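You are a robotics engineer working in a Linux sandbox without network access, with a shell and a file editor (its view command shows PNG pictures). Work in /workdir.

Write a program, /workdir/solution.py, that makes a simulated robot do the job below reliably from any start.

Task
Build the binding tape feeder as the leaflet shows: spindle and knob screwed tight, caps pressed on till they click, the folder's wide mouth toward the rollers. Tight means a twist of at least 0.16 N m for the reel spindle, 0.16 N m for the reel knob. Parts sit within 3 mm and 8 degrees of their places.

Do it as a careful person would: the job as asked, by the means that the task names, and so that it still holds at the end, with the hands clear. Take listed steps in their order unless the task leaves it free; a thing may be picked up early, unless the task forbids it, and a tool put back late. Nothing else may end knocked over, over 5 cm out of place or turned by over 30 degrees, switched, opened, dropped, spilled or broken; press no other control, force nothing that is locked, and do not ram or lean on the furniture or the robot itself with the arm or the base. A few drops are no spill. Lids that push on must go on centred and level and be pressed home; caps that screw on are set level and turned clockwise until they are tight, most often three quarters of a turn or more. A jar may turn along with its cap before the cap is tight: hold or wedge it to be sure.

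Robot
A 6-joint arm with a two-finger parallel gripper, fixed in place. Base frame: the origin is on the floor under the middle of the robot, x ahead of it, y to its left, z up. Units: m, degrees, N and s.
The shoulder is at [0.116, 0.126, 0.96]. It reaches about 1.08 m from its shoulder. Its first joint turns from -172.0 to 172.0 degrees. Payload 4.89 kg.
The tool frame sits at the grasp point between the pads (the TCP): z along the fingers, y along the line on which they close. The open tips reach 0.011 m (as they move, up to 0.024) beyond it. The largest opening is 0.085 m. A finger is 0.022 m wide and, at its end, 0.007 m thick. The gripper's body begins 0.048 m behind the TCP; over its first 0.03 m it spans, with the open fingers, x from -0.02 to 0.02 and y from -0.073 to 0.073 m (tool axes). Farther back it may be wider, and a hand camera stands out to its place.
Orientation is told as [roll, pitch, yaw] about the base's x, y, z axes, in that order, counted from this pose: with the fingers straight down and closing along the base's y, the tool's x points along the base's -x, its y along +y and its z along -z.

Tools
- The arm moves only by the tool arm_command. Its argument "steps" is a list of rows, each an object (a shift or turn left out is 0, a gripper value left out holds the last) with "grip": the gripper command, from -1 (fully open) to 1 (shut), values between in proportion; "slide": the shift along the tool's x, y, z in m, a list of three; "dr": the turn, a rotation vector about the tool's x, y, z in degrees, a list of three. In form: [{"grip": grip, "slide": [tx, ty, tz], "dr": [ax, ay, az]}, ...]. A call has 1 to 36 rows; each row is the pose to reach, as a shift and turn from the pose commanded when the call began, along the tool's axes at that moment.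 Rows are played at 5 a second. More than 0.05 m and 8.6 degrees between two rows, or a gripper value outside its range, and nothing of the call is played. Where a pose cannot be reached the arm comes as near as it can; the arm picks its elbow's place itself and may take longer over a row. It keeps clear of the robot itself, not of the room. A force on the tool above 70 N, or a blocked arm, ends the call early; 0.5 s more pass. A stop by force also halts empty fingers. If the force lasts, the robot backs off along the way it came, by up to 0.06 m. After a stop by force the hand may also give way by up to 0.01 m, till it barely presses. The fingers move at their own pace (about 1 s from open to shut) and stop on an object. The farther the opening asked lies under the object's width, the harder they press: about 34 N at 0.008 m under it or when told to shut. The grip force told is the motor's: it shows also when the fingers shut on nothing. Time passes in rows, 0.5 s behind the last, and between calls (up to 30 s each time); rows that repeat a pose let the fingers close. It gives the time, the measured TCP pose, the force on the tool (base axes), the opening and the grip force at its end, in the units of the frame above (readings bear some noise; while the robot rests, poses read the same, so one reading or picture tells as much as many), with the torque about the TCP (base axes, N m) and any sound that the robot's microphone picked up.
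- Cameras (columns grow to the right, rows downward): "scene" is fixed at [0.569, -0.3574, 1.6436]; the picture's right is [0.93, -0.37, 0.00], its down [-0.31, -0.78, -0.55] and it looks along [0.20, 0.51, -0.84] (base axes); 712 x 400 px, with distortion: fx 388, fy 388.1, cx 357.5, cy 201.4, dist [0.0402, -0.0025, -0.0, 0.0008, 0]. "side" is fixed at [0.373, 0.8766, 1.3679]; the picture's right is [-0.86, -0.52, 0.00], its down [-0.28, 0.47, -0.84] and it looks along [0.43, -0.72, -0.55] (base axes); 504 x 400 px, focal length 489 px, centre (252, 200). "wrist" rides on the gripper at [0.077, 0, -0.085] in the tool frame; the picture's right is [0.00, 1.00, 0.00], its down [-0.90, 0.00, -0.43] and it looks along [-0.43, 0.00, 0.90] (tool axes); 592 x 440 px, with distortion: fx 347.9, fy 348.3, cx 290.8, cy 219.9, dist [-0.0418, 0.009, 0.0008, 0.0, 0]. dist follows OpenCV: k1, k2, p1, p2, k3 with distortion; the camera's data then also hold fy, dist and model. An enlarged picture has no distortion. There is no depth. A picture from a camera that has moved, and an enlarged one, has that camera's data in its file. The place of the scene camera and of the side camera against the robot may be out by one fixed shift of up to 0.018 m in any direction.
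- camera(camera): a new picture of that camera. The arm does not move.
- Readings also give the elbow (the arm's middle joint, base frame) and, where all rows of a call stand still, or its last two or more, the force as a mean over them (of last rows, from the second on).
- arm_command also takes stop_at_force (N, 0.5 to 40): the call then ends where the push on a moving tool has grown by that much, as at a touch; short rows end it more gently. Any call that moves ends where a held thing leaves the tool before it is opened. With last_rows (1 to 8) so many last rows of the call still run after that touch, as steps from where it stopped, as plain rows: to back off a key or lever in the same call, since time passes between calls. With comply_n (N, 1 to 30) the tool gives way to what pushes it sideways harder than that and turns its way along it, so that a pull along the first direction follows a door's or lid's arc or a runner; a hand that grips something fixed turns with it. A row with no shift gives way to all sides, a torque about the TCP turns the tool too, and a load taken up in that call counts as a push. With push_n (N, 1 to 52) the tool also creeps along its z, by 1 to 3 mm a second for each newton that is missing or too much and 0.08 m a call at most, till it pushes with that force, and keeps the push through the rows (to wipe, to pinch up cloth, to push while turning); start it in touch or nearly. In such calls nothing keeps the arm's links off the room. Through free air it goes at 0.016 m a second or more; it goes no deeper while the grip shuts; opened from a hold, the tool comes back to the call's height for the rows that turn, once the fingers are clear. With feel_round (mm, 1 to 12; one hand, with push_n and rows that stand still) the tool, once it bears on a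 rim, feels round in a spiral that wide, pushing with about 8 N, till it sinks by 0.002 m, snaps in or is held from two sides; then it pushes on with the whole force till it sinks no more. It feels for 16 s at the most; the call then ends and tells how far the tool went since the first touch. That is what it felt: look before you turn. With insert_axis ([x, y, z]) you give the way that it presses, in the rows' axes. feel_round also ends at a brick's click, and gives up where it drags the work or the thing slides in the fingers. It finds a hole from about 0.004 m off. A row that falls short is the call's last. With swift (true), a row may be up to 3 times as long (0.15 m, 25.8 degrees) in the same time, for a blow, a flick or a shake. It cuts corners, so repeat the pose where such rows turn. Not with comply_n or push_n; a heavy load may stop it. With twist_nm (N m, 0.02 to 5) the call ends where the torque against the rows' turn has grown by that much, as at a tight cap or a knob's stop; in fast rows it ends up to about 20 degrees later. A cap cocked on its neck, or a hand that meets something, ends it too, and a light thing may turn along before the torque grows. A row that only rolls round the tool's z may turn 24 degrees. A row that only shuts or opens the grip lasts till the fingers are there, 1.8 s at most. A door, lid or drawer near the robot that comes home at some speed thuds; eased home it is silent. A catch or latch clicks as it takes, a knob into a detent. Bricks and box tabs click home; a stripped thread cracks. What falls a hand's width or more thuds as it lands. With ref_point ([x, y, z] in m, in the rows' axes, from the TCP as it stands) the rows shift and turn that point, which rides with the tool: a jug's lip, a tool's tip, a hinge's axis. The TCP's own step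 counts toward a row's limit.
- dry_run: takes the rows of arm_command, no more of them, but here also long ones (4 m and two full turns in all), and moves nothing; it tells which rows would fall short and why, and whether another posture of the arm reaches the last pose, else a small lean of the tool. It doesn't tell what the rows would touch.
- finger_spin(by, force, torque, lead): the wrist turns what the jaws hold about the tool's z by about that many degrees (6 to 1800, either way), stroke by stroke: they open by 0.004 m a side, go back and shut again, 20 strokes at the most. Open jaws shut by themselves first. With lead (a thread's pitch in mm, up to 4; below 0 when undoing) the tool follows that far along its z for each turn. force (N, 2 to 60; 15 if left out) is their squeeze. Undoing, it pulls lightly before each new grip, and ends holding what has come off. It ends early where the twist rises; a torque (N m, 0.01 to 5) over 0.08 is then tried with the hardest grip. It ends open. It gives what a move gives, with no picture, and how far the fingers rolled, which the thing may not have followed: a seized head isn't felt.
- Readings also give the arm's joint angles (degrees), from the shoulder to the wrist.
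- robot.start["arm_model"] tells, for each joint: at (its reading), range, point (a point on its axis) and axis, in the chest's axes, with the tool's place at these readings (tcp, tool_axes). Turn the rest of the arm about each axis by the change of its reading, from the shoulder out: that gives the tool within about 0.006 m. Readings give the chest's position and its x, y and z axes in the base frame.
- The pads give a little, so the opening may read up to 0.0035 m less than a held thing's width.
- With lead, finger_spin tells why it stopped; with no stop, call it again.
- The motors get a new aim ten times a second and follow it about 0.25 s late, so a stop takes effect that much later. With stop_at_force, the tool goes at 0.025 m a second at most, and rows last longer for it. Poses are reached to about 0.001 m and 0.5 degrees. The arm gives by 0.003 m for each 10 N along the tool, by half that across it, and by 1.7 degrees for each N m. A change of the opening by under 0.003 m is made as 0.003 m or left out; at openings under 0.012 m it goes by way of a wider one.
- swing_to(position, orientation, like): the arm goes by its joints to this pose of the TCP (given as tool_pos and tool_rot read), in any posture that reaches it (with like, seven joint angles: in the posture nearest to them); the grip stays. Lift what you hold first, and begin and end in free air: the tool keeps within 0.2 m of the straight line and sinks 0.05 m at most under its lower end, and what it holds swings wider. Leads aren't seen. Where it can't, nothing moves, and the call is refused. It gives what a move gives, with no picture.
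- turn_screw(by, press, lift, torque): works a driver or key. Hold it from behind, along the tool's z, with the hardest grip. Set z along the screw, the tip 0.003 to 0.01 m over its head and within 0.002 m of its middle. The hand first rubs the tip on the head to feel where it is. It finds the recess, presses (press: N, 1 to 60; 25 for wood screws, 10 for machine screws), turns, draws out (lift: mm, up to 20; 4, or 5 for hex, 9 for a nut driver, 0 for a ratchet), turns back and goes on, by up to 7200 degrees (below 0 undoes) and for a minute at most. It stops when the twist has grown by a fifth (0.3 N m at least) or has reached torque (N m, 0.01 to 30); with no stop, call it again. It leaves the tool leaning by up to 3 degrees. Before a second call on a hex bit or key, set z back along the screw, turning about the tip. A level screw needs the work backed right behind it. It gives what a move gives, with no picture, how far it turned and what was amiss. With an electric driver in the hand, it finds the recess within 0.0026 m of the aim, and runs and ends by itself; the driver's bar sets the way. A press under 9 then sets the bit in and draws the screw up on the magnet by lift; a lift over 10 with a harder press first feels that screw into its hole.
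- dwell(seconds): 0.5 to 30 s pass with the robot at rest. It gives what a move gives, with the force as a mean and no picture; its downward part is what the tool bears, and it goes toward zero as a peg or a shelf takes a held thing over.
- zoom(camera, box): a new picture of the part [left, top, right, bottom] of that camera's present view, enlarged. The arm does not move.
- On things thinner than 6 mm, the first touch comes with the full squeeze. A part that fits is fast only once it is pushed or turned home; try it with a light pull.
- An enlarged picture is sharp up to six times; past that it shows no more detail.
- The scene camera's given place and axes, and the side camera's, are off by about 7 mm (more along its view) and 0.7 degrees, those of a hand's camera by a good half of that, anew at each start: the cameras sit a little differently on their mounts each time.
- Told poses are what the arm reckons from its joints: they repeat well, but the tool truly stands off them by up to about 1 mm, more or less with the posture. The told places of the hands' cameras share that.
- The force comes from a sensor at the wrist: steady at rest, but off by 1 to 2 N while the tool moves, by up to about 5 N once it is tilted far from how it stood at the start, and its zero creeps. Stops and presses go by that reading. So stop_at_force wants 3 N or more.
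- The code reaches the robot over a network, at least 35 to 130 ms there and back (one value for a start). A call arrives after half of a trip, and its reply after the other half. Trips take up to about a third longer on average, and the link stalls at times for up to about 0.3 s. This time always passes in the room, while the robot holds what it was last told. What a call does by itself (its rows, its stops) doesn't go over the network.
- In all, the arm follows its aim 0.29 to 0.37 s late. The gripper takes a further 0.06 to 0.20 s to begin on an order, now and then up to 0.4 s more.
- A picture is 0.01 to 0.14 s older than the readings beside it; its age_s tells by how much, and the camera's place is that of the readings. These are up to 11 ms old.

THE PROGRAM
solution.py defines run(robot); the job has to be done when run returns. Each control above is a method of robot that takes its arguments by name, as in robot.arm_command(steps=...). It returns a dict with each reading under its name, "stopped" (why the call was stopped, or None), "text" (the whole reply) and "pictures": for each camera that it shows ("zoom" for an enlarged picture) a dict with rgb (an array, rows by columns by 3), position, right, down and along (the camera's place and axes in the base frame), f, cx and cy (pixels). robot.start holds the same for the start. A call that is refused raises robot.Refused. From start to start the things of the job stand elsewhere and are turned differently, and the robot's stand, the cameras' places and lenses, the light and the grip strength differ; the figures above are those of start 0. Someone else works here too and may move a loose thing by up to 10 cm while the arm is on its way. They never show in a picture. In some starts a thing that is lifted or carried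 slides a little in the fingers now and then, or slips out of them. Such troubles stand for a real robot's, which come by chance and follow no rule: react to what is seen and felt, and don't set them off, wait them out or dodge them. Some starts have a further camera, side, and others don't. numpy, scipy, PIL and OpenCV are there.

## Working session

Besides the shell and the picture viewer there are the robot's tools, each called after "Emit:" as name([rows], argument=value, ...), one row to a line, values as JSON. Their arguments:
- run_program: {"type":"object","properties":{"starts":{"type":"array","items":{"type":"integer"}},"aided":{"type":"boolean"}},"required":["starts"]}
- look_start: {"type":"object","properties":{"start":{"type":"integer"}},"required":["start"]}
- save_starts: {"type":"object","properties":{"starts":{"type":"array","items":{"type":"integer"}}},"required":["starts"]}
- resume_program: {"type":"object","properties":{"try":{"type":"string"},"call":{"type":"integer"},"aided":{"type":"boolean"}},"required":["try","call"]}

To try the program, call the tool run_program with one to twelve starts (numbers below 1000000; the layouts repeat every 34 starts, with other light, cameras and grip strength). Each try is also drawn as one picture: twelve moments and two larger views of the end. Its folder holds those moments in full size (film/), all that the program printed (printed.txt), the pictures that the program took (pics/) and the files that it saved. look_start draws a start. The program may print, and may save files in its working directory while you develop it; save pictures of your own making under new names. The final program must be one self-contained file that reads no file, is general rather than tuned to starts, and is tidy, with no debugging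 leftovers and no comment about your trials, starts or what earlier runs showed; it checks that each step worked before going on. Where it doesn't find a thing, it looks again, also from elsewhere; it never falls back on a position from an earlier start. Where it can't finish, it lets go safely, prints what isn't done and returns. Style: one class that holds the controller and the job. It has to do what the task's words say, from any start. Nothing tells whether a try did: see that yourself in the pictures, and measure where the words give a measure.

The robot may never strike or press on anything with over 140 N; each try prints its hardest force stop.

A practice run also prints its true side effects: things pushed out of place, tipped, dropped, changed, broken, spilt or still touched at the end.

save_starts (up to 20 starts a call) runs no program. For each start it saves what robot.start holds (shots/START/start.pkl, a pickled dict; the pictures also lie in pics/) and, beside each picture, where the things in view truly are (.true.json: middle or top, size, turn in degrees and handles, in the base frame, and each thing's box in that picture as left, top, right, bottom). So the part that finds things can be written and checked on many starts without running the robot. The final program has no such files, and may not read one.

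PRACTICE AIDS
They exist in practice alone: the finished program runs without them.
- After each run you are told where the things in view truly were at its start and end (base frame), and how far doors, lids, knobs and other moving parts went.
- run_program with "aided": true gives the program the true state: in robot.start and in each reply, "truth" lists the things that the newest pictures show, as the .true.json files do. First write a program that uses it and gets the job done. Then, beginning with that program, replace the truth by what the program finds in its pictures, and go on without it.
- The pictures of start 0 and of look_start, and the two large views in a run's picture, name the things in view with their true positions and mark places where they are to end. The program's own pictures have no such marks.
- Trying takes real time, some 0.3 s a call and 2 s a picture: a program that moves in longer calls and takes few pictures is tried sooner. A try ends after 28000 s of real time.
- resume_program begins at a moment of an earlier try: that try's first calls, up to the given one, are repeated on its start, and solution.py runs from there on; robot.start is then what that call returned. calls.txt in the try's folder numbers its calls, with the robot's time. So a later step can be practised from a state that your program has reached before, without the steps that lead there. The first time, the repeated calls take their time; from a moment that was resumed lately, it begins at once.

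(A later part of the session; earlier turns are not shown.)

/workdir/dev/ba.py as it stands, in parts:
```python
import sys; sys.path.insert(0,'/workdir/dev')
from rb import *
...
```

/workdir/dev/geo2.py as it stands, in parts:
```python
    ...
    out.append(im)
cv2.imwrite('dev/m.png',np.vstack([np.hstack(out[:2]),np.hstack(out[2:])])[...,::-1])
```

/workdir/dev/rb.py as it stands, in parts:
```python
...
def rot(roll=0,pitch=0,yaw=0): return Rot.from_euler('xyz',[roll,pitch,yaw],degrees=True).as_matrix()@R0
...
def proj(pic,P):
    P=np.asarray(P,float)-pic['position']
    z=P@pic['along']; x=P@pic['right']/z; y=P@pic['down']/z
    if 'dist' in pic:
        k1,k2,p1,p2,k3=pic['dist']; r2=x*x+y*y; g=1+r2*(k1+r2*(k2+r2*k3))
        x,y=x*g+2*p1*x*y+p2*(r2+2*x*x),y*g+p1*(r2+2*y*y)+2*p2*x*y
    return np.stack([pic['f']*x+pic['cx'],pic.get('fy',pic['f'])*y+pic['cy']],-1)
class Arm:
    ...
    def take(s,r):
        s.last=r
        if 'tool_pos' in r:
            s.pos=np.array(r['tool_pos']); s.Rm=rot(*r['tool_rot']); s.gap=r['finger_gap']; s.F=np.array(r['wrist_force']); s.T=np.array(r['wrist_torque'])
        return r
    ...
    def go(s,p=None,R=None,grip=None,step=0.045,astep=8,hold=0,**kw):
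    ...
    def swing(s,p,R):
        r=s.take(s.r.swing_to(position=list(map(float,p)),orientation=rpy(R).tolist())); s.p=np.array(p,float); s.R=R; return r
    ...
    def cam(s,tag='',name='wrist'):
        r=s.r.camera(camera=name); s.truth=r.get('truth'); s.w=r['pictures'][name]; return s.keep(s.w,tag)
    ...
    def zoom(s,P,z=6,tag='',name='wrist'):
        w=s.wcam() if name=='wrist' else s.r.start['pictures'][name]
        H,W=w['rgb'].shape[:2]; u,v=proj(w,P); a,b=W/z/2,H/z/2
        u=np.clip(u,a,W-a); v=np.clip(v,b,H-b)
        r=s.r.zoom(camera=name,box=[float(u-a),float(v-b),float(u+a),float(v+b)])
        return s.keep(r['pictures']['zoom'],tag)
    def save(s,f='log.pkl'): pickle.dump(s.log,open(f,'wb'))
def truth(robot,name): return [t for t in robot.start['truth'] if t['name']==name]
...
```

```bash
cd /workdir; cat runs/010_start15/dead.txt | tr -s ' '; cat > dev/t.py <<'E'
import sys; sys.path.insert(0,'/workdir/dev')
from rb import *
import cv2
L=pickle.load(open('runs/010_start15/log.pkl','rb'))
out=[]
for k,p in enumerate(L):
    ax=1 if k<3 else 0
    u,v=np.meshgrid(np.arange(-130,130,.6),np.arange(-200,50,.6))
    P=p['tool_pos']+u[...,None]*1e-3*p['tool_R'][:,ax]+v[...,None]*1e-3*p['tool_R'][:,2]
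    X=proj(p,P).astype(np.float32); im=cv2.remap(p['rgb'],X[...,0],X[...,1],cv2.INTER_LINEAR); im=(np.sqrt(im/255)*255).astype(np.uint8)
    for g in range(-200,50,20):
        cv2.line(im,(0,int((g+200)/.6)),(12,int((g+200)/.6)),(255,255,0)); cv2.putText(im,str(g),(14,int((g+200)/.6)+4),0,.35,(255,255,0))
        for w in range(-120,130,20): cv2.circle(im,(int((w+130)/.6),int((g+200)/.6)),1,(255,0,0) if w else (0,255,0),-1)
    out.append(im)
cv2.imwrite('dev/m.png',np.hstack(out)[...,::-1])
E
python3 dev/t.py
```

```text
[ 0. 0. -10.] [0. 0. 0.1] [0.0, 0.2, 0.1]
[ 0. 0. -10.] [-0.1 0.1 -0.4] [0.0, 0.3, 0.1]
[ 0. 0. -10.] [-0.1 0.1 0.1] [0.0, 0.2, 0.1]
[ 0. 0. 30.] [ 0.2 0.2 -0.1] [0.0, 0.0, 0.1]
[ 0. 0. -10.] [0.5 0.1 0.1] [0.0, -0.1, 0.1]
[ 0. 0. -10.] [ 0.3 0.3 -0.4] [0.0, 0.0, 0.1]
[ 0. 0. -10.] [ 0.2 0.1 -0.3] [0.0, 0.0, 0.1]
[ 0. 0. -1.] [ 0.3 0. -0.4] [0.0, 0.0, 0.1]
[ 0. 0. -1.] [ 0.4 0.3 -0.3] [0.0, 0.0, 0.1]
[ 0. 0. -1.] [ 0.1 0.3 -0.2] [0.0, 0.0, 0.1]
[ 0. 0. -1.] [ 0.3 0.3 -0.5] [0.0, -0.1, 0.1]
[0. 0.3 0. ] [ 0.3 0. -0.5] [0.0, 0.0, 0.1]
[0. 0.3 0. ] [ 0.3 -0.3 -0.5] [0.0, 0.0, 0.1]
[0. 0.3 0. ] [ 0.3 -0.6 -0.5] [0.0, 0.0, 0.1]
[0. 0.3 0. ] [ 0.3 0.1 -0.3] [0.0, 0.0, 0.1]
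[0. 0.3 0. ] [ 0.4 -0.3 -0.3] [0.0, 0.0, 0.1]
[0. 0.3 0. ] [ 0.4 -0.5 -0.3] [0.0, 0.0, 0.1]
[ 0. -0.3 0. ] [ 0.4 -0.2 -0.3] [0.0, 0.0, 0.1]
[ 0. -0.3 0. ] [ 0.4 0. -0.3] [0.0, 0.0, 0.1]
[ 0. -0.3 0. ] [ 0.4 0.4 -0.3] [0.0, 0.0, 0.1]
[ 0. -0.3 0. ] [ 0.2 -0.2 -0.4] [0.0, 0.0, 0.1]
[ 0. -0.3 0. ] [ 0.2 0.1 -0.4] [0.0, 0.0, 0.1]
[ 0. -0.3 0. ] [ 0.2 0.4 -0.4] [0.0, 0.0, 0.1]
[0.3 0. 0. ] [-0.1 0.4 -0.4] [0.0, 0.0, 0.1]
[0.3 0. 0. ] [-0.4 0.4 -0.4] [0.0, 0.0, 0.1]
[0.3 0. 0. ] [ 0.2 0. -0.3] [0.0, 0.0, 0.1]
[0.3 0. 0. ] [-0.1 0. -0.3] [0.0, 0.0, 0.1]
[0.3 0. 0. ] [-0.4 0. -0.3] [0.0, 0.0, 0.1]
[0.3 0. 0. ] [ 0.3 -0.1 -0.4] [0.0, 0.0, 0.1]
[-0.3 0. 0. ] [ 0.4 0.1 -0.3] [0.0, 0.0, 0.1]
[-0.3 0. 0. ] [-0.3 0.2 -0.3] [0.0, -0.1, 0.1]
[-0.3 0. 0. ] [ 0. 0.2 -0.3] [0.0, 0.0, 0.1]
[-0.3 0. 0. ] [ 0.3 0.2 -0.3] [0.0, 0.0, 0.1]
[-0.3 0. 0. ] [ 0.6 0.1 -0.3] [0.0, 0.0, 0.1]
[-0.3 0. 0. ] [-0.1 0.7 -0.2] [0.0, -0.1, 0.1]
[ 0. 10. 0.] [-0.4 -0.2 -0.4] [0.0, 0.0, 0.1]
[ 0. -10. 0.] [ 0.1 0.2 -0.2] [0.0, -0.1, 0.1]
[ 0. 10. 0.] [-0.4 0. 0.2] [0.0, 0.0, 0.1]
[ 0. -10. 0.] [0. 0.4 0.1] [0.0, -0.1, 0.1]
[0. 0. 0.] [0. 0.2 0.1] [0.0, 0.0, 0.1]
[0. 0. 0.] [0. 0.2 0.1] [0.0, 0.0, 0.1]
[ 0. 0. 30.] [-0.3 0.2 -0.1] [0.0, 0.0, 0.1]
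[ 0. 0. -10.] [-0.1 0.1 0.2] [0.0, 0.0, 0.1]
[ 0. 0. -10.] [-0.3 0.5 0.1] [0.0, 0.0, 0.1]
[ 0. 0. -10.] [-0.2 0.3 0.1] [0.0, 0.0, 0.1]
```

View /workdir/dev/m.png

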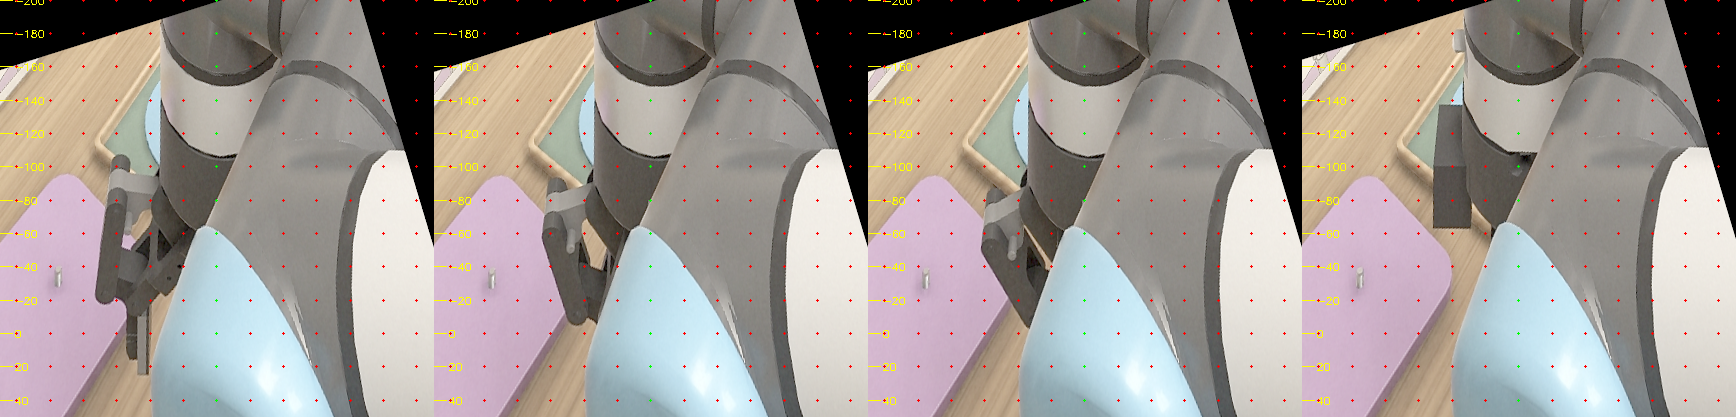

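```bash
cd /workdir
cat > solution.py <<'E'
import sys; sys.path.insert(0,'/workdir/dev')
from rb import *
def run(robot):
    a=Arm(robot)
    b=truth(robot,'feeder base')[0]; c=np.array(b['centre'])
    a.swing([.62,.13,1.2],rot(0,-8,0)); a.go(hold=1); a.cam('high')['truth']=robot.start['truth']
    for dy in (.31,-.31):
        a.go([c[0]-.11,c[1]+dy,1.02],rot(),hold=1); a.cam('tray')
    for yaw,pitch,d in ((0,0,.16),(-70,0,.13),(70,0,.13),(0,-30,.12),(0,0,.09)):
        R=rot(0,pitch,yaw)
        a.go([c[0]-.02,c[1],.775]-R[:,2]*d,R,hold=2); a.cam('cal'); a.zoom([c[0],c[1],.775],1.5,'calz')
    a.save()
E
```

```text
(no output)
```

Emit:
run_program(starts=[0,3,5,9,11,13,16,4], aided=true)

```text
start 0: the program ran to its end; ended at 27 s after 22 calls; force stops 0; side effects: none; picture: runs/011_start0/film.png
truly, at the start (base frame, m): feeder base middle [0.89, 0.169, 0.786], turned -81.0 degrees; nylon bush middle [0.767, -0.043, 0.759], turned -90.0 degrees; lower disc middle [0.872, 0.55, 0.767], turned -93.0 degrees; binding tape roll middle [0.768, 0.48, 0.765], turned -93.0 degrees; upper disc middle [0.865, 0.4, 0.762], turned -93.0 degrees; guide roller middle [0.867, -0.182, 0.768], turned -90.0 degrees; guide roller middle [0.867, -0.242, 0.768], turned -90.0 degrees; tape folder middle [0.767, -0.115, 0.779], turned -90.0 degrees; reel spindle middle [0.867, -0.042, 0.792], turned -90.0 degrees; reel knob middle [0.867, -0.112, 0.763], turned -90.0 degrees; roller cap middle [0.767, -0.193, 0.76], turned -90.0 degrees; roller cap middle [0.767, -0.248, 0.76], turned -90.0 degrees
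truly, at the end (base frame, m): feeder base middle [0.89, 0.169, 0.786], turned -81.0 degrees; nylon bush middle [0.767, -0.043, 0.759], turned -90.0 degrees; lower disc middle [0.872, 0.55, 0.767], turned -93.0 degrees; binding tape roll middle [0.768, 0.48, 0.765], turned -93.0 degrees; upper disc middle [0.865, 0.4, 0.762], turned -93.0 degrees; guide roller middle [0.867, -0.182, 0.768], turned -90.0 degrees; guide roller middle [0.867, -0.242, 0.768], turned -90.0 degrees; tape folder middle [0.767, -0.115, 0.779], turned -90.0 degrees; reel spindle middle [0.867, -0.042, 0.792], turned -90.0 degrees; reel knob middle [0.867, -0.112, 0.763], turned -90.0 degrees; roller cap middle [0.767, -0.193, 0.76], turned -90.0 degrees; roller cap middle [0.767, -0.248, 0.76], turned -90.0 degrees; tape feeder leaflet middle [1.135, 0.165, 0.883], turned -90.0 degrees; reel tray middle [0.828, 0.477, 0.756], turned -93.0 degrees; roller tray middle [0.812, -0.147, 0.756], turned -90.0 degrees; sewing pedal middle [1.06, 0.457, 0.785], turned to -0.0 degrees (shut 0.0, open 11.0)
truly, parts that move: sewing pedal turns from 0 (shut) to 11 (open) degrees: -0 at the start, -0 to -0 on the way, -0 at the end

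start 3: the program ran to its end; ended at 27 s after 22 calls; force stops 0; side effects: none; picture: runs/011_start3/film.png
truly, at the start (base frame, m): feeder base middle [0.955, 0.067, 0.786], turned -84.0 degrees; nylon bush middle [0.818, -0.131, 0.759], turned -90.0 degrees; lower disc middle [0.901, 0.461, 0.767], turned -89.0 degrees; binding tape roll middle [0.803, 0.383, 0.765], turned -89.0 degrees; upper disc middle [0.905, 0.311, 0.762], turned -89.0 degrees; guide roller middle [0.917, -0.272, 0.768], turned -90.0 degrees; guide roller middle [0.917, -0.332, 0.768], turned -90.0 degrees; tape folder middle [0.817, -0.203, 0.779], turned -90.0 degrees; reel spindle middle [0.918, -0.132, 0.792], turned -90.0 degrees; reel knob middle [0.917, -0.202, 0.763], turned -90.0 degrees; roller cap middle [0.817, -0.281, 0.76], turned -90.0 degrees; roller cap middle [0.817, -0.336, 0.76], turned -90.0 degrees
truly, at the end (base frame, m): feeder base middle [0.955, 0.067, 0.786], turned -84.0 degrees; nylon bush middle [0.818, -0.131, 0.759], turned -90.0 degrees; lower disc middle [0.901, 0.461, 0.767], turned -89.0 degrees; binding tape roll middle [0.803, 0.383, 0.765], turned -89.0 degrees; upper disc middle [0.905, 0.311, 0.762], turned -89.0 degrees; guide roller middle [0.917, -0.272, 0.768], turned -90.0 degrees; guide roller middle [0.917, -0.332, 0.768], turned -90.0 degrees; tape folder middle [0.817, -0.203, 0.779], turned -90.0 degrees; reel spindle middle [0.918, -0.132, 0.792], turned -90.0 degrees; reel knob middle [0.917, -0.202, 0.763], turned -90.0 degrees; roller cap middle [0.817, -0.281, 0.76], turned -90.0 degrees; roller cap middle [0.817, -0.336, 0.76], turned -90.0 degrees; tape feeder leaflet middle [1.185, 0.065,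 0.883], turned -90.0 degrees; roller tray middle [0.862, -0.237, 0.756], turned -90.0 degrees; reel tray middle [0.863, 0.385, 0.756], turned -89.0 degrees; sewing pedal middle [1.11, 0.357, 0.785], turned to -0.0 degrees (shut 0.0, open 11.0)
truly, parts that move: sewing pedal turns from 0 (shut) to 11 (open) degrees: -0 at the start, -0 to -0 on the way, -0 at the end

start 5: the program ran to its end; ended at 27 s after 22 calls; force stops 0; side effects: none; picture: runs/011_start5/film.png
truly, at the start (base frame, m): feeder base middle [0.802, 0.061, 0.786], turned -99.0 degrees; nylon bush middle [0.685, -0.12, 0.759], turned -90.0 degrees; lower disc middle [0.759, 0.433, 0.767], turned -91.0 degrees; binding tape roll middle [0.657, 0.361, 0.765], turned -91.0 degrees; upper disc middle [0.755, 0.283, 0.762], turned -91.0 degrees; guide roller middle [0.785, -0.26, 0.768], turned -90.0 degrees; guide roller middle [0.785, -0.32, 0.768], turned -90.0 degrees; tape folder middle [0.685, -0.192, 0.779], turned -90.0 degrees; reel spindle middle [0.785, -0.12, 0.792], turned -90.0 degrees; reel knob middle [0.785, -0.19, 0.763], turned -90.0 degrees; roller cap middle [0.685, -0.27, 0.76], turned -90.0 degrees; roller cap middle [0.685, -0.325, 0.76], turned -90.0 degrees; reel tray middle [0.717, 0.359, 0.756], turned -91.0 degrees
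truly, at the end (base frame, m): feeder base middle [0.802, 0.061, 0.786], turned -99.0 degrees; nylon bush middle [0.685, -0.12, 0.759], turned -90.0 degrees; lower disc middle [0.759, 0.433, 0.767], turned -91.0 degrees; binding tape roll middle [0.657, 0.361, 0.765], turned -91.0 degrees; upper disc middle [0.755, 0.283, 0.762], turned -91.0 degrees; guide roller middle [0.785, -0.26, 0.768], turned -90.0 degrees; guide roller middle [0.785, -0.32, 0.768], turned -90.0 degrees; tape folder middle [0.685, -0.192, 0.779], turned -90.0 degrees; reel spindle middle [0.785, -0.12, 0.792], turned -90.0 degrees; reel knob middle [0.785, -0.19, 0.763], turned -90.0 degrees; roller cap middle [0.685, -0.27, 0.76], turned -90.0 degrees; roller cap middle [0.685, -0.325, 0.76], turned -90.0 degrees; tape feeder leaflet middle [1.035, 0.065, 0.883], turned -90.0 degrees; roller tray middle [0.73, -0.225, 0.756], turned -90.0 degrees; reel tray middle [0.717, 0.359, 0.756], turned -91.0 degrees; sewing pedal middle [0.96, 0.357, 0.785], turned to -0.0 degrees (shut 0.0, open 11.0)
truly, parts that move: sewing pedal turns from 0 (shut) to 11 (open) degrees: -0 at the start, -0 to -0 on the way, -0 at the end

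start 9: the program ran to its end; ended at 27 s after 22 calls; force stops 0; side effects: none; picture: runs/011_start9/film.png
truly, at the start (base frame, m): feeder base middle [0.897, 0.105, 0.786], turned -90.0 degrees; nylon bush middle [0.775, -0.084, 0.759], turned -89.0 degrees; lower disc middle [0.858, 0.491, 0.767], turned -86.0 degrees; binding tape roll middle [0.763, 0.41, 0.765], turned -86.0 degrees; upper disc middle [0.868, 0.342, 0.762], turned -86.0 degrees; guide roller middle [0.878, -0.222, 0.768], turned -89.0 degrees; guide roller middle [0.879, -0.282, 0.768], turned -89.0 degrees; tape folder middle [0.776, -0.156, 0.779], turned -89.0 degrees; reel spindle middle [0.875, -0.082, 0.792], turned -89.0 degrees; reel knob middle [0.876, -0.152, 0.763], turned -89.0 degrees; roller cap middle [0.778, -0.234, 0.76], turned -89.0 degrees; roller cap middle [0.78, -0.289, 0.76], turned -89.0 degrees
truly, at the end (base frame, m): feeder base middle [0.897, 0.105, 0.786], turned -90.0 degrees; nylon bush middle [0.775, -0.084, 0.759], turned -89.0 degrees; lower disc middle [0.858, 0.491, 0.767], turned -86.0 degrees; binding tape roll middle [0.763, 0.41, 0.765], turned -86.0 degrees; upper disc middle [0.868, 0.342, 0.762], turned -86.0 degrees; guide roller middle [0.878, -0.222, 0.768], turned -89.0 degrees; guide roller middle [0.879, -0.282, 0.768], turned -89.0 degrees; tape folder middle [0.776, -0.156, 0.779], turned -89.0 degrees; reel spindle middle [0.875, -0.082, 0.792], turned -89.0 degrees; reel knob middle [0.876, -0.152, 0.763], turned -89.0 degrees; roller cap middle [0.778, -0.234, 0.76], turned -89.0 degrees; roller cap middle [0.78, -0.289, 0.76], turned -89.0 degrees; tape feeder leaflet middle [1.135, 0.115, 0.883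], turned -90.0 degrees; roller tray middle [0.822, -0.188, 0.756], turned -89.0 degrees; reel tray middle [0.823, 0.414, 0.756], turned -86.0 degrees; sewing pedal middle [1.06, 0.407, 0.785], turned to -0.0 degrees (shut 0.0, open 11.0)
truly, parts that move: sewing pedal turns from 0 (shut) to 11 (open) degrees: -0 at the start, -0 to -0 on the way, -0 at the end

start 11: the program ran to its end; ended at 25 s after 22 calls; force stops 0; side effects: none; picture: runs/011_start11/film.png
truly, at the start (base frame, m): feeder base middle [0.943, 0.115, 0.786], turned -97.0 degrees; nylon bush middle [0.829, -0.072, 0.759], turned -89.0 degrees; lower disc middle [0.922, 0.49, 0.767], turned -90.0 degrees; binding tape roll middle [0.823, 0.414, 0.765], turned -90.0 degrees; upper disc middle [0.923, 0.34, 0.762], turned -90.0 degrees; guide roller middle [0.931, -0.211, 0.768], turned -89.0 degrees; guide roller middle [0.932, -0.271, 0.768], turned -89.0 degrees; tape folder middle [0.83, -0.144, 0.779], turned -89.0 degrees; reel spindle middle [0.929, -0.071, 0.792], turned -89.0 degrees; reel knob middle [0.93, -0.141, 0.763], turned -89.0 degrees; roller cap middle [0.831, -0.222, 0.76], turned -89.0 degrees; roller cap middle [0.832, -0.277, 0.76], turned -89.0 degrees
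truly, at the end (base frame, m): feeder base middle [0.943, 0.115, 0.786], turned -97.0 degrees; nylon bush middle [0.829, -0.072, 0.759], turned -89.0 degrees; lower disc middle [0.922, 0.49, 0.767], turned -90.0 degrees; binding tape roll middle [0.823, 0.414, 0.765], turned -90.0 degrees; upper disc middle [0.923, 0.34, 0.762], turned -90.0 degrees; guide roller middle [0.931, -0.211, 0.768], turned -89.0 degrees; guide roller middle [0.932, -0.271, 0.768], turned -89.0 degrees; tape folder middle [0.83, -0.144, 0.779], turned -89.0 degrees; reel spindle middle [0.929, -0.071, 0.792], turned -89.0 degrees; reel knob middle [0.93, -0.141, 0.763], turned -89.0 degrees; roller cap middle [0.831, -0.222, 0.76], turned -89.0 degrees; roller cap middle [0.832, -0.277, 0.76], turned -89.0 degrees; tape feeder leaflet middle [1.185, 0.115, 0.883], turned -90.0 degrees; roller tray middle [0.876, -0.177, 0.756], turned -89.0 degrees; reel tray middle [0.883, 0.415, 0.756], turned -90.0 degrees; sewing pedal middle [1.11, 0.407, 0.785], turned to -0.0 degrees (shut 0.0, open 11.0)
truly, parts that move: sewing pedal turns from 0 (shut) to 11 (open) degrees: -0 at the start, -0 to -0 on the way, -0 at the end

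start 13: the program ran to its end; ended at 27 s after 22 calls; force stops 0; side effects: none; picture: runs/011_start13/film.png
truly, at the start (base frame, m): feeder base middle [0.82, 0.117, 0.786], turned -89.0 degrees; nylon bush middle [0.732, -0.065, 0.759], turned -92.0 degrees; lower disc middle [0.813, 0.47, 0.767], turned -90.0 degrees; binding tape roll middle [0.713, 0.394, 0.765], turned -90.0 degrees; upper disc middle [0.814, 0.32, 0.762], turned -90.0 degrees; guide roller middle [0.828, -0.208, 0.768], turned -92.0 degrees; guide roller middle [0.826, -0.268, 0.768], turned -92.0 degrees; tape folder middle [0.73, -0.137, 0.779], turned -92.0 degrees; reel spindle middle [0.832, -0.068, 0.792], turned -92.0 degrees; reel knob middle [0.83, -0.138, 0.763], turned -92.0 degrees; roller cap middle [0.727, -0.214, 0.76], turned -92.0 degrees; roller cap middle [0.725, -0.269, 0.76], turned -92.0 degrees; roller tray middle [0.774, -0.171, 0.756], turned -92.0 degrees
truly, at the end (base frame, m): feeder base middle [0.82, 0.117, 0.786], turned -89.0 degrees; nylon bush middle [0.732, -0.065, 0.759], turned -92.0 degrees; lower disc middle [0.813, 0.47, 0.767], turned -90.0 degrees; binding tape roll middle [0.713, 0.394, 0.765], turned -90.0 degrees; upper disc middle [0.814, 0.32, 0.762], turned -90.0 degrees; guide roller middle [0.828, -0.208, 0.768], turned -92.0 degrees; guide roller middle [0.826, -0.268, 0.768], turned -92.0 degrees; tape folder middle [0.73, -0.137, 0.779], turned -92.0 degrees; reel spindle middle [0.832, -0.068, 0.792], turned -92.0 degrees; reel knob middle [0.83, -0.138, 0.763], turned -92.0 degrees; roller cap middle [0.727, -0.214, 0.76], turned -92.0 degrees; roller cap middle [0.725, -0.269, 0.76], turned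 -92.0 degrees; tape feeder leaflet middle [1.085, 0.115, 0.883], turned -90.0 degrees; reel tray middle [0.773, 0.395, 0.756], turned -90.0 degrees; roller tray middle [0.774, -0.171, 0.756], turned -92.0 degrees; sewing pedal middle [1.01, 0.407, 0.785], turned to -0.0 degrees (shut 0.0, open 11.0)
truly, parts that move: sewing pedal turns from 0 (shut) to 11 (open) degrees: -0 at the start, -0 to -0 on the way, -0 at the end

start 16: the program ran to its end; ended at 27 s after 22 calls; force stops 0; side effects: none; picture: runs/011_start16/film.png
truly, at the start (base frame, m): feeder base middle [0.845, 0.272, 0.786], turned -90.0 degrees; nylon bush middle [0.725, 0.089, 0.759], turned -91.0 degrees; lower disc middle [0.815, 0.632, 0.767], turned -88.0 degrees; binding tape roll middle [0.717, 0.554, 0.765], turned -88.0 degrees; upper disc middle [0.82, 0.482, 0.762], turned -88.0 degrees; guide roller middle [0.822, -0.053, 0.768], turned -91.0 degrees; guide roller middle [0.821, -0.113, 0.768], turned -91.0 degrees; tape folder middle [0.723, 0.017, 0.779], turned -91.0 degrees; reel spindle middle [0.825, 0.087, 0.792], turned -91.0 degrees; reel knob middle [0.823, 0.017, 0.763], turned -91.0 degrees; roller cap middle [0.722, -0.06, 0.76], turned -91.0 degrees; roller cap middle [0.72, -0.115, 0.76], turned -91.0 degrees
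truly, at the end (base frame, m): feeder base middle [0.767, 0.254, 0.786], turned -86.0 degrees; nylon bush middle [0.725, 0.089, 0.759], turned -91.0 degrees; lower disc middle [0.815, 0.632, 0.767], turned -88.0 degrees; binding tape roll middle [0.717, 0.554, 0.765], turned -88.0 degrees; upper disc middle [0.82, 0.482, 0.762], turned -88.0 degrees; guide roller middle [0.822, -0.053, 0.768], turned -91.0 degrees; guide roller middle [0.821, -0.113, 0.768], turned -91.0 degrees; tape folder middle [0.723, 0.017, 0.779], turned -91.0 degrees; reel spindle middle [0.825, 0.087, 0.792], turned -91.0 degrees; reel knob middle [0.823, 0.017, 0.763], turned -91.0 degrees; roller cap middle [0.722, -0.06, 0.76], turned -91.0 degrees; roller cap middle [0.72, -0.115, 0.76], turned -91.0 degrees; tape feeder leaflet middle [1.085, 0.265, 0.883], turned -90.0 degrees; roller tray middle [0.768, -0.017, 0.756], turned -91.0 degrees; reel tray middle [0.777, 0.556, 0.756], turned -88.0 degrees; sewing pedal middle [1.01, 0.557, 0.785], turned to -0.0 degrees (shut 0.0, open 11.0)
truly, parts that move: sewing pedal turns from 0 (shut) to 11 (open) degrees: -0 at the start, -0 to -0 on the way, -0 at the end

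start 4: the program ran to its end; ended at 26 s after 22 calls; force stops 0; side effects: none; picture: runs/011_start4/film.png
truly, at the start (base frame, m): feeder base middle [0.917, 0.111, 0.786], turned -81.0 degrees; nylon bush middle [0.832, -0.081, 0.759], turned -89.0 degrees; lower disc middle [0.91, 0.496, 0.767], turned -89.0 degrees; binding tape roll middle [0.812, 0.419, 0.765], turned -89.0 degrees; upper disc middle [0.914, 0.346, 0.762], turned -89.0 degrees; guide roller middle [0.934, -0.22, 0.768], turned -89.0 degrees; guide roller middle [0.935, -0.28, 0.768], turned -89.0 degrees; tape folder middle [0.833, -0.153, 0.779], turned -89.0 degrees; reel spindle middle [0.932, -0.08, 0.792], turned -89.0 degrees; reel knob middle [0.933, -0.15, 0.763], turned -89.0 degrees; roller cap middle [0.834, -0.231, 0.76], turned -89.0 degrees; roller cap middle [0.835, -0.286, 0.76], turned -89.0 degrees; reel tray middle [0.872, 0.42, 0.756], turned -89.0 degrees
truly, at the end (base frame, m): feeder base middle [0.917, 0.111, 0.786], turned -81.0 degrees; nylon bush middle [0.832, -0.081, 0.759], turned -89.0 degrees; lower disc middle [0.91, 0.496, 0.767], turned -89.0 degrees; binding tape roll middle [0.812, 0.419, 0.765], turned -89.0 degrees; upper disc middle [0.914, 0.346, 0.762], turned -89.0 degrees; guide roller middle [0.934, -0.22, 0.768], turned -89.0 degrees; guide roller middle [0.935, -0.28, 0.768], turned -89.0 degrees; tape folder middle [0.833, -0.153, 0.779], turned -89.0 degrees; reel spindle middle [0.932, -0.08, 0.792], turned -89.0 degrees; reel knob middle [0.933, -0.15, 0.763], turned -89.0 degrees; roller cap middle [0.834, -0.231, 0.76], turned -89.0 degrees; roller cap middle [0.835, -0.286, 0.76], turned -89.0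 degrees; tape feeder leaflet middle [1.185, 0.115, 0.883], turned -90.0 degrees; roller tray middle [0.879, -0.185, 0.756], turned -89.0 degrees; reel tray middle [0.872, 0.42, 0.756], turned -89.0 degrees; sewing pedal middle [1.11, 0.407, 0.785], turned to -0.0 degrees (shut 0.0, open 11.0)
truly, parts that move: sewing pedal turns from 0 (shut) to 11 (open) degrees: -0 at the start, -0 to -0 on the way, -0 at the end
```

```bash
cd /workdir
python3 - <<'E'
import pickle,numpy as np,cv2
rows=[]
for s in (0,5,11,16):
    L=pickle.load(open(f'runs/011_start{s}/log.pkl','rb'))
    rows.append(np.hstack([cv2.resize(L[i]['rgb'],(385,286),interpolation=cv2.INTER_AREA) for i in (0,1,2,3,11)]))
cv2.imwrite('dev/m.png',np.vstack(rows)[...,::-1])
L=pickle.load(open(f'runs/011_start16/log.pkl','rb'))
import sys; sys.path.insert(0,'dev')
from rb import proj
for p in L[3::2]:
    print(p['tool_pos'],[p['rgb'][tuple(np.clip(proj(p,q)[::-1].astype(int),0,439))].tolist() for q in ([.88,.27,.764],[.74,.25,.764])])
E
```

```text
[0.8184 0.2457 0.9445] [[152, 117, 146], [171, 147, 106]]
[0.8187 0.2454 0.9152] [[157, 122, 152], [171, 145, 105]]
[0.8187 0.2454 0.9152] [[177, 141, 171], [191, 165, 124]]
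[0.7588 0.2454 0.8886] [[192, 153, 189], [155, 126, 83]]
[0.8186 0.2456 0.8747] [[149, 120, 77], [192, 157, 191]]
```

View /workdir/dev/m.png

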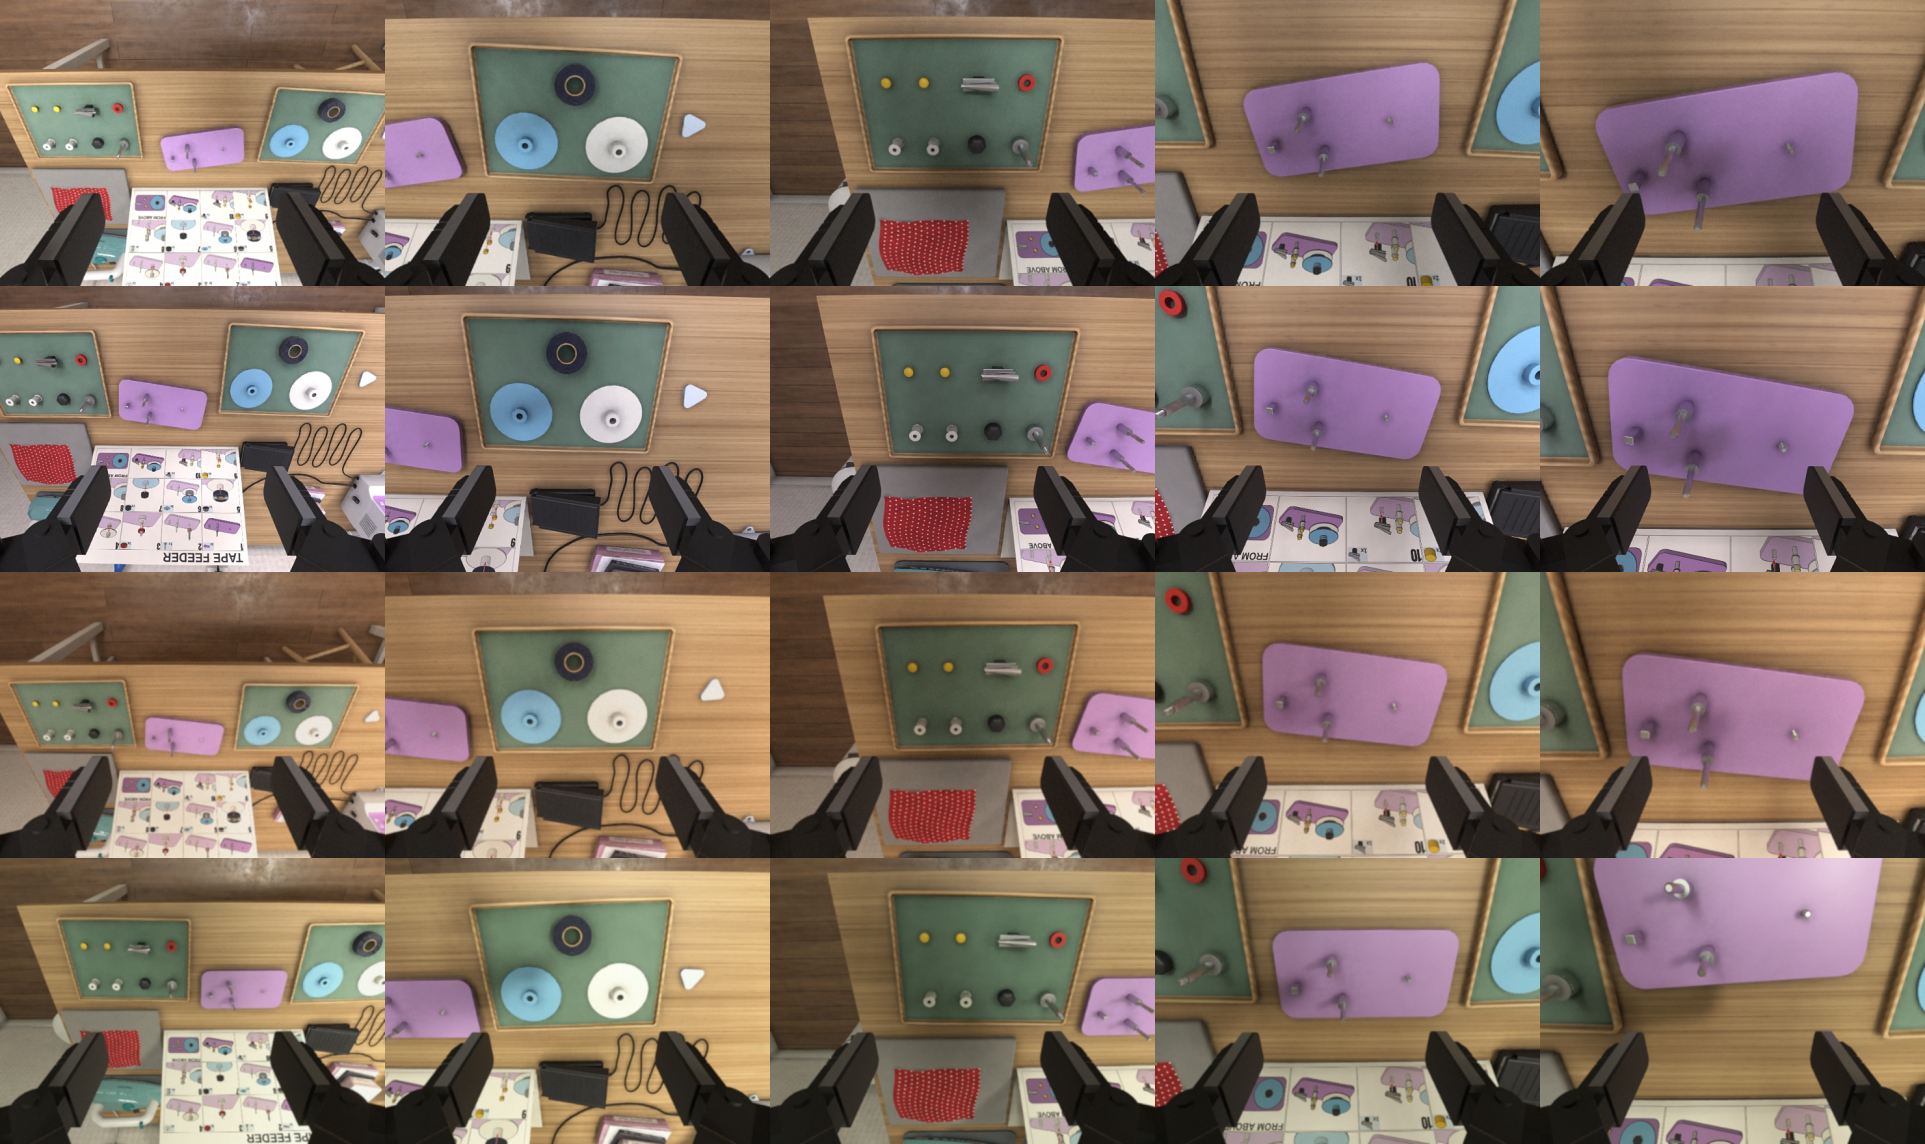

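```bash
cd /workdir
cat > dev/t.py <<'E'
import sys; sys.path.insert(0,'/workdir/dev')
from rb import *
import cv2
np.set_printoptions(precision=2,suppress=True,linewidth=200)
S={}
for s in (0,3,4,5,9,11,13,16):
    L=pickle.load(open(f'runs/011_start{s}/log.pkl','rb')); T={t['name']:np.array(t['centre']) for t in L[0]['truth']}
    def col(p,P,r,k=3,f=np.median):
        im=np.log(cv2.GaussianBlur(p['rgb'].astype(np.float32),(0,0),.7)+8); u,v=np.round(proj(p,P)).astype(int)
        q=im[v-k:v+k+1,u-k:u+k+1].reshape(-1,3); F=np.c_[q[:,0]-q[:,1],q[:,2]-q[:,1],q.mean(1)]
        if r is not None: F=F[np.argsort(-F@r)[:len(F)//6]]
        return np.median(F,0)
    b=T['feeder base']*[1,1,0]+[0,.02,.764]
    o={'base':col(L[0],b,None),'base2':col(L[3],b,None),'wood':col(L[1],T['binding tape roll']-[.095,0,.015],None),'mat':col(L[2],T['reel knob']-[.045,0,.008],None),'mat2':col(L[1],T['binding tape roll']+[0,.08,-.01],None),
     'bush':col(L[2],T['nylon bush'],[1,0,0],12),'cap':col(L[2],T['roller cap'],[0,-1,0],9),'lower':col(L[1],T['lower disc']+[-.03,0,-.01],None),'upper':col(L[1],T['upper disc']+[-.03,0,-.005],None),
     'roll':col(L[1],T['binding tape roll']+[0,.02,.01],None,2),'knob':col(L[2],T['reel knob']+[0,0,.008],None),'roller':col(L[2],T['guide roller']+[0,0,.013],[0,0,1],10),'spindle':col(L[2],T['reel spindle']+[0,0,-.022],[.3,.3,1],11),'folder':col(L[2],T['tape folder'],None,5)}
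    print(s,o['base'],o['wood'],o['mat'],L[1]['f'],L[1]['rgb'].shape)
    for k,v in o.items(): S.setdefault(k,[]).append(v)
w=(np.array(S['base'])+np.array(S['wood']))/2; w-=w.mean(0)
for k,v in S.items():
    v=np.array(v); print(k,v.mean(0),v.std(0),(v-w).std(0),(v-np.array(S['base'])).std(0))
E
python3 dev/t.py
```

```text
0 [0.23 0.31 5.33] [ 0.17 -0.11  4.56] [-0.16 -0.12  4.54] 347.9 (440, 592, 3)
3 [0.19 0.32 5.31] [ 0.15 -0.26  5.14] [-0.21 -0.1   4.6 ] 347.9 (440, 592, 3)
4 [0.23 0.31 5.12] [ 0.11 -0.05  4.76] [-0.16 -0.13  4.26] 347.9 (440, 592, 3)
5 [0.26 0.34 5.23] [ 0.21 -0.24  4.94] [-0.14 -0.09  4.57] 347.9 (440, 592, 3)
9 [0.2  0.33 5.34] [ 0.09 -0.04  4.9 ] [-0.2  -0.12  4.53] 347.9 (440, 592, 3)
11 [0.28 0.22 5.27] [ 0.19 -0.16  4.78] [-0.09 -0.22  4.54] 347.9 (440, 592, 3)
13 [0.25 0.29 5.22] [ 0.17 -0.11  4.77] [-0.13 -0.14  4.52] 347.9 (440, 592, 3)
16 [0.23 0.2  5.23] [ 0.15 -0.27  5.2 ] [-0.18 -0.22  4.66] 347.9 (440, 592, 3)
base [0.23 0.29 5.26] [0.03 0.05 0.07] [0.01 0.04 0.1 ] [0. 0. 0.]
base2 [0.25 0.3  5.04] [0.03 0.05 0.09] [0.02 0.04 0.06] [0.01 0.01 0.06]
wood [ 0.15 -0.16  4.88] [0.04 0.09 0.2 ] [0.01 0.04 0.1 ] [0.03 0.08 0.21]
mat [-0.16 -0.14  4.53] [0.04 0.05 0.11] [0.02 0.05 0.08] [0.01 0.01 0.09]
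mat2 [-0.18 -0.13  4.9 ] [0.03 0.04 0.08] [0.02 0.05 0.06] [0.02 0.01 0.08]
bush [ 1.01 -0.07  4.48] [0.11 0.05 0.13] [0.1  0.05 0.08] [0.09 0.01 0.11]
cap [ 0.19 -1.17  4.6 ] [0.03 0.06 0.11] [0.02 0.06 0.11] [0.01 0.02 0.09]
lower [ 0.01 -0.01  5.48] [0.02 0.03 0.05] [0.01 0.04 0.08] [0.01 0.02 0.07]
upper [-0.31  0.15  5.05] [0.03 0.04 0.07] [0.02 0.04 0.11] [0.01 0.01 0.1 ]
roll [-0.    0.17  4.13] [0.04 0.11 0.24] [0.04 0.09 0.17] [0.04 0.11 0.22]
knob [ 0.01 -0.02  3.89] [0.04 0.05 0.13] [0.02 0.05 0.1 ] [0.01 0.01 0.1 ]
roller [ 0.03 -0.06  5.08] [0.03 0.05 0.09] [0.02 0.04 0.14] [0.01 0.01 0.09]
spindle [ 0.01 -0.02  4.9 ] [0.03 0.05 0.12] [0.02 0.04 0.1 ] [0.01 0.01 0.09]
folder [ 0.   -0.04  4.72] [0.06 0.07 0.18] [0.05 0.05 0.22] [0.05 0.04 0.15]
```

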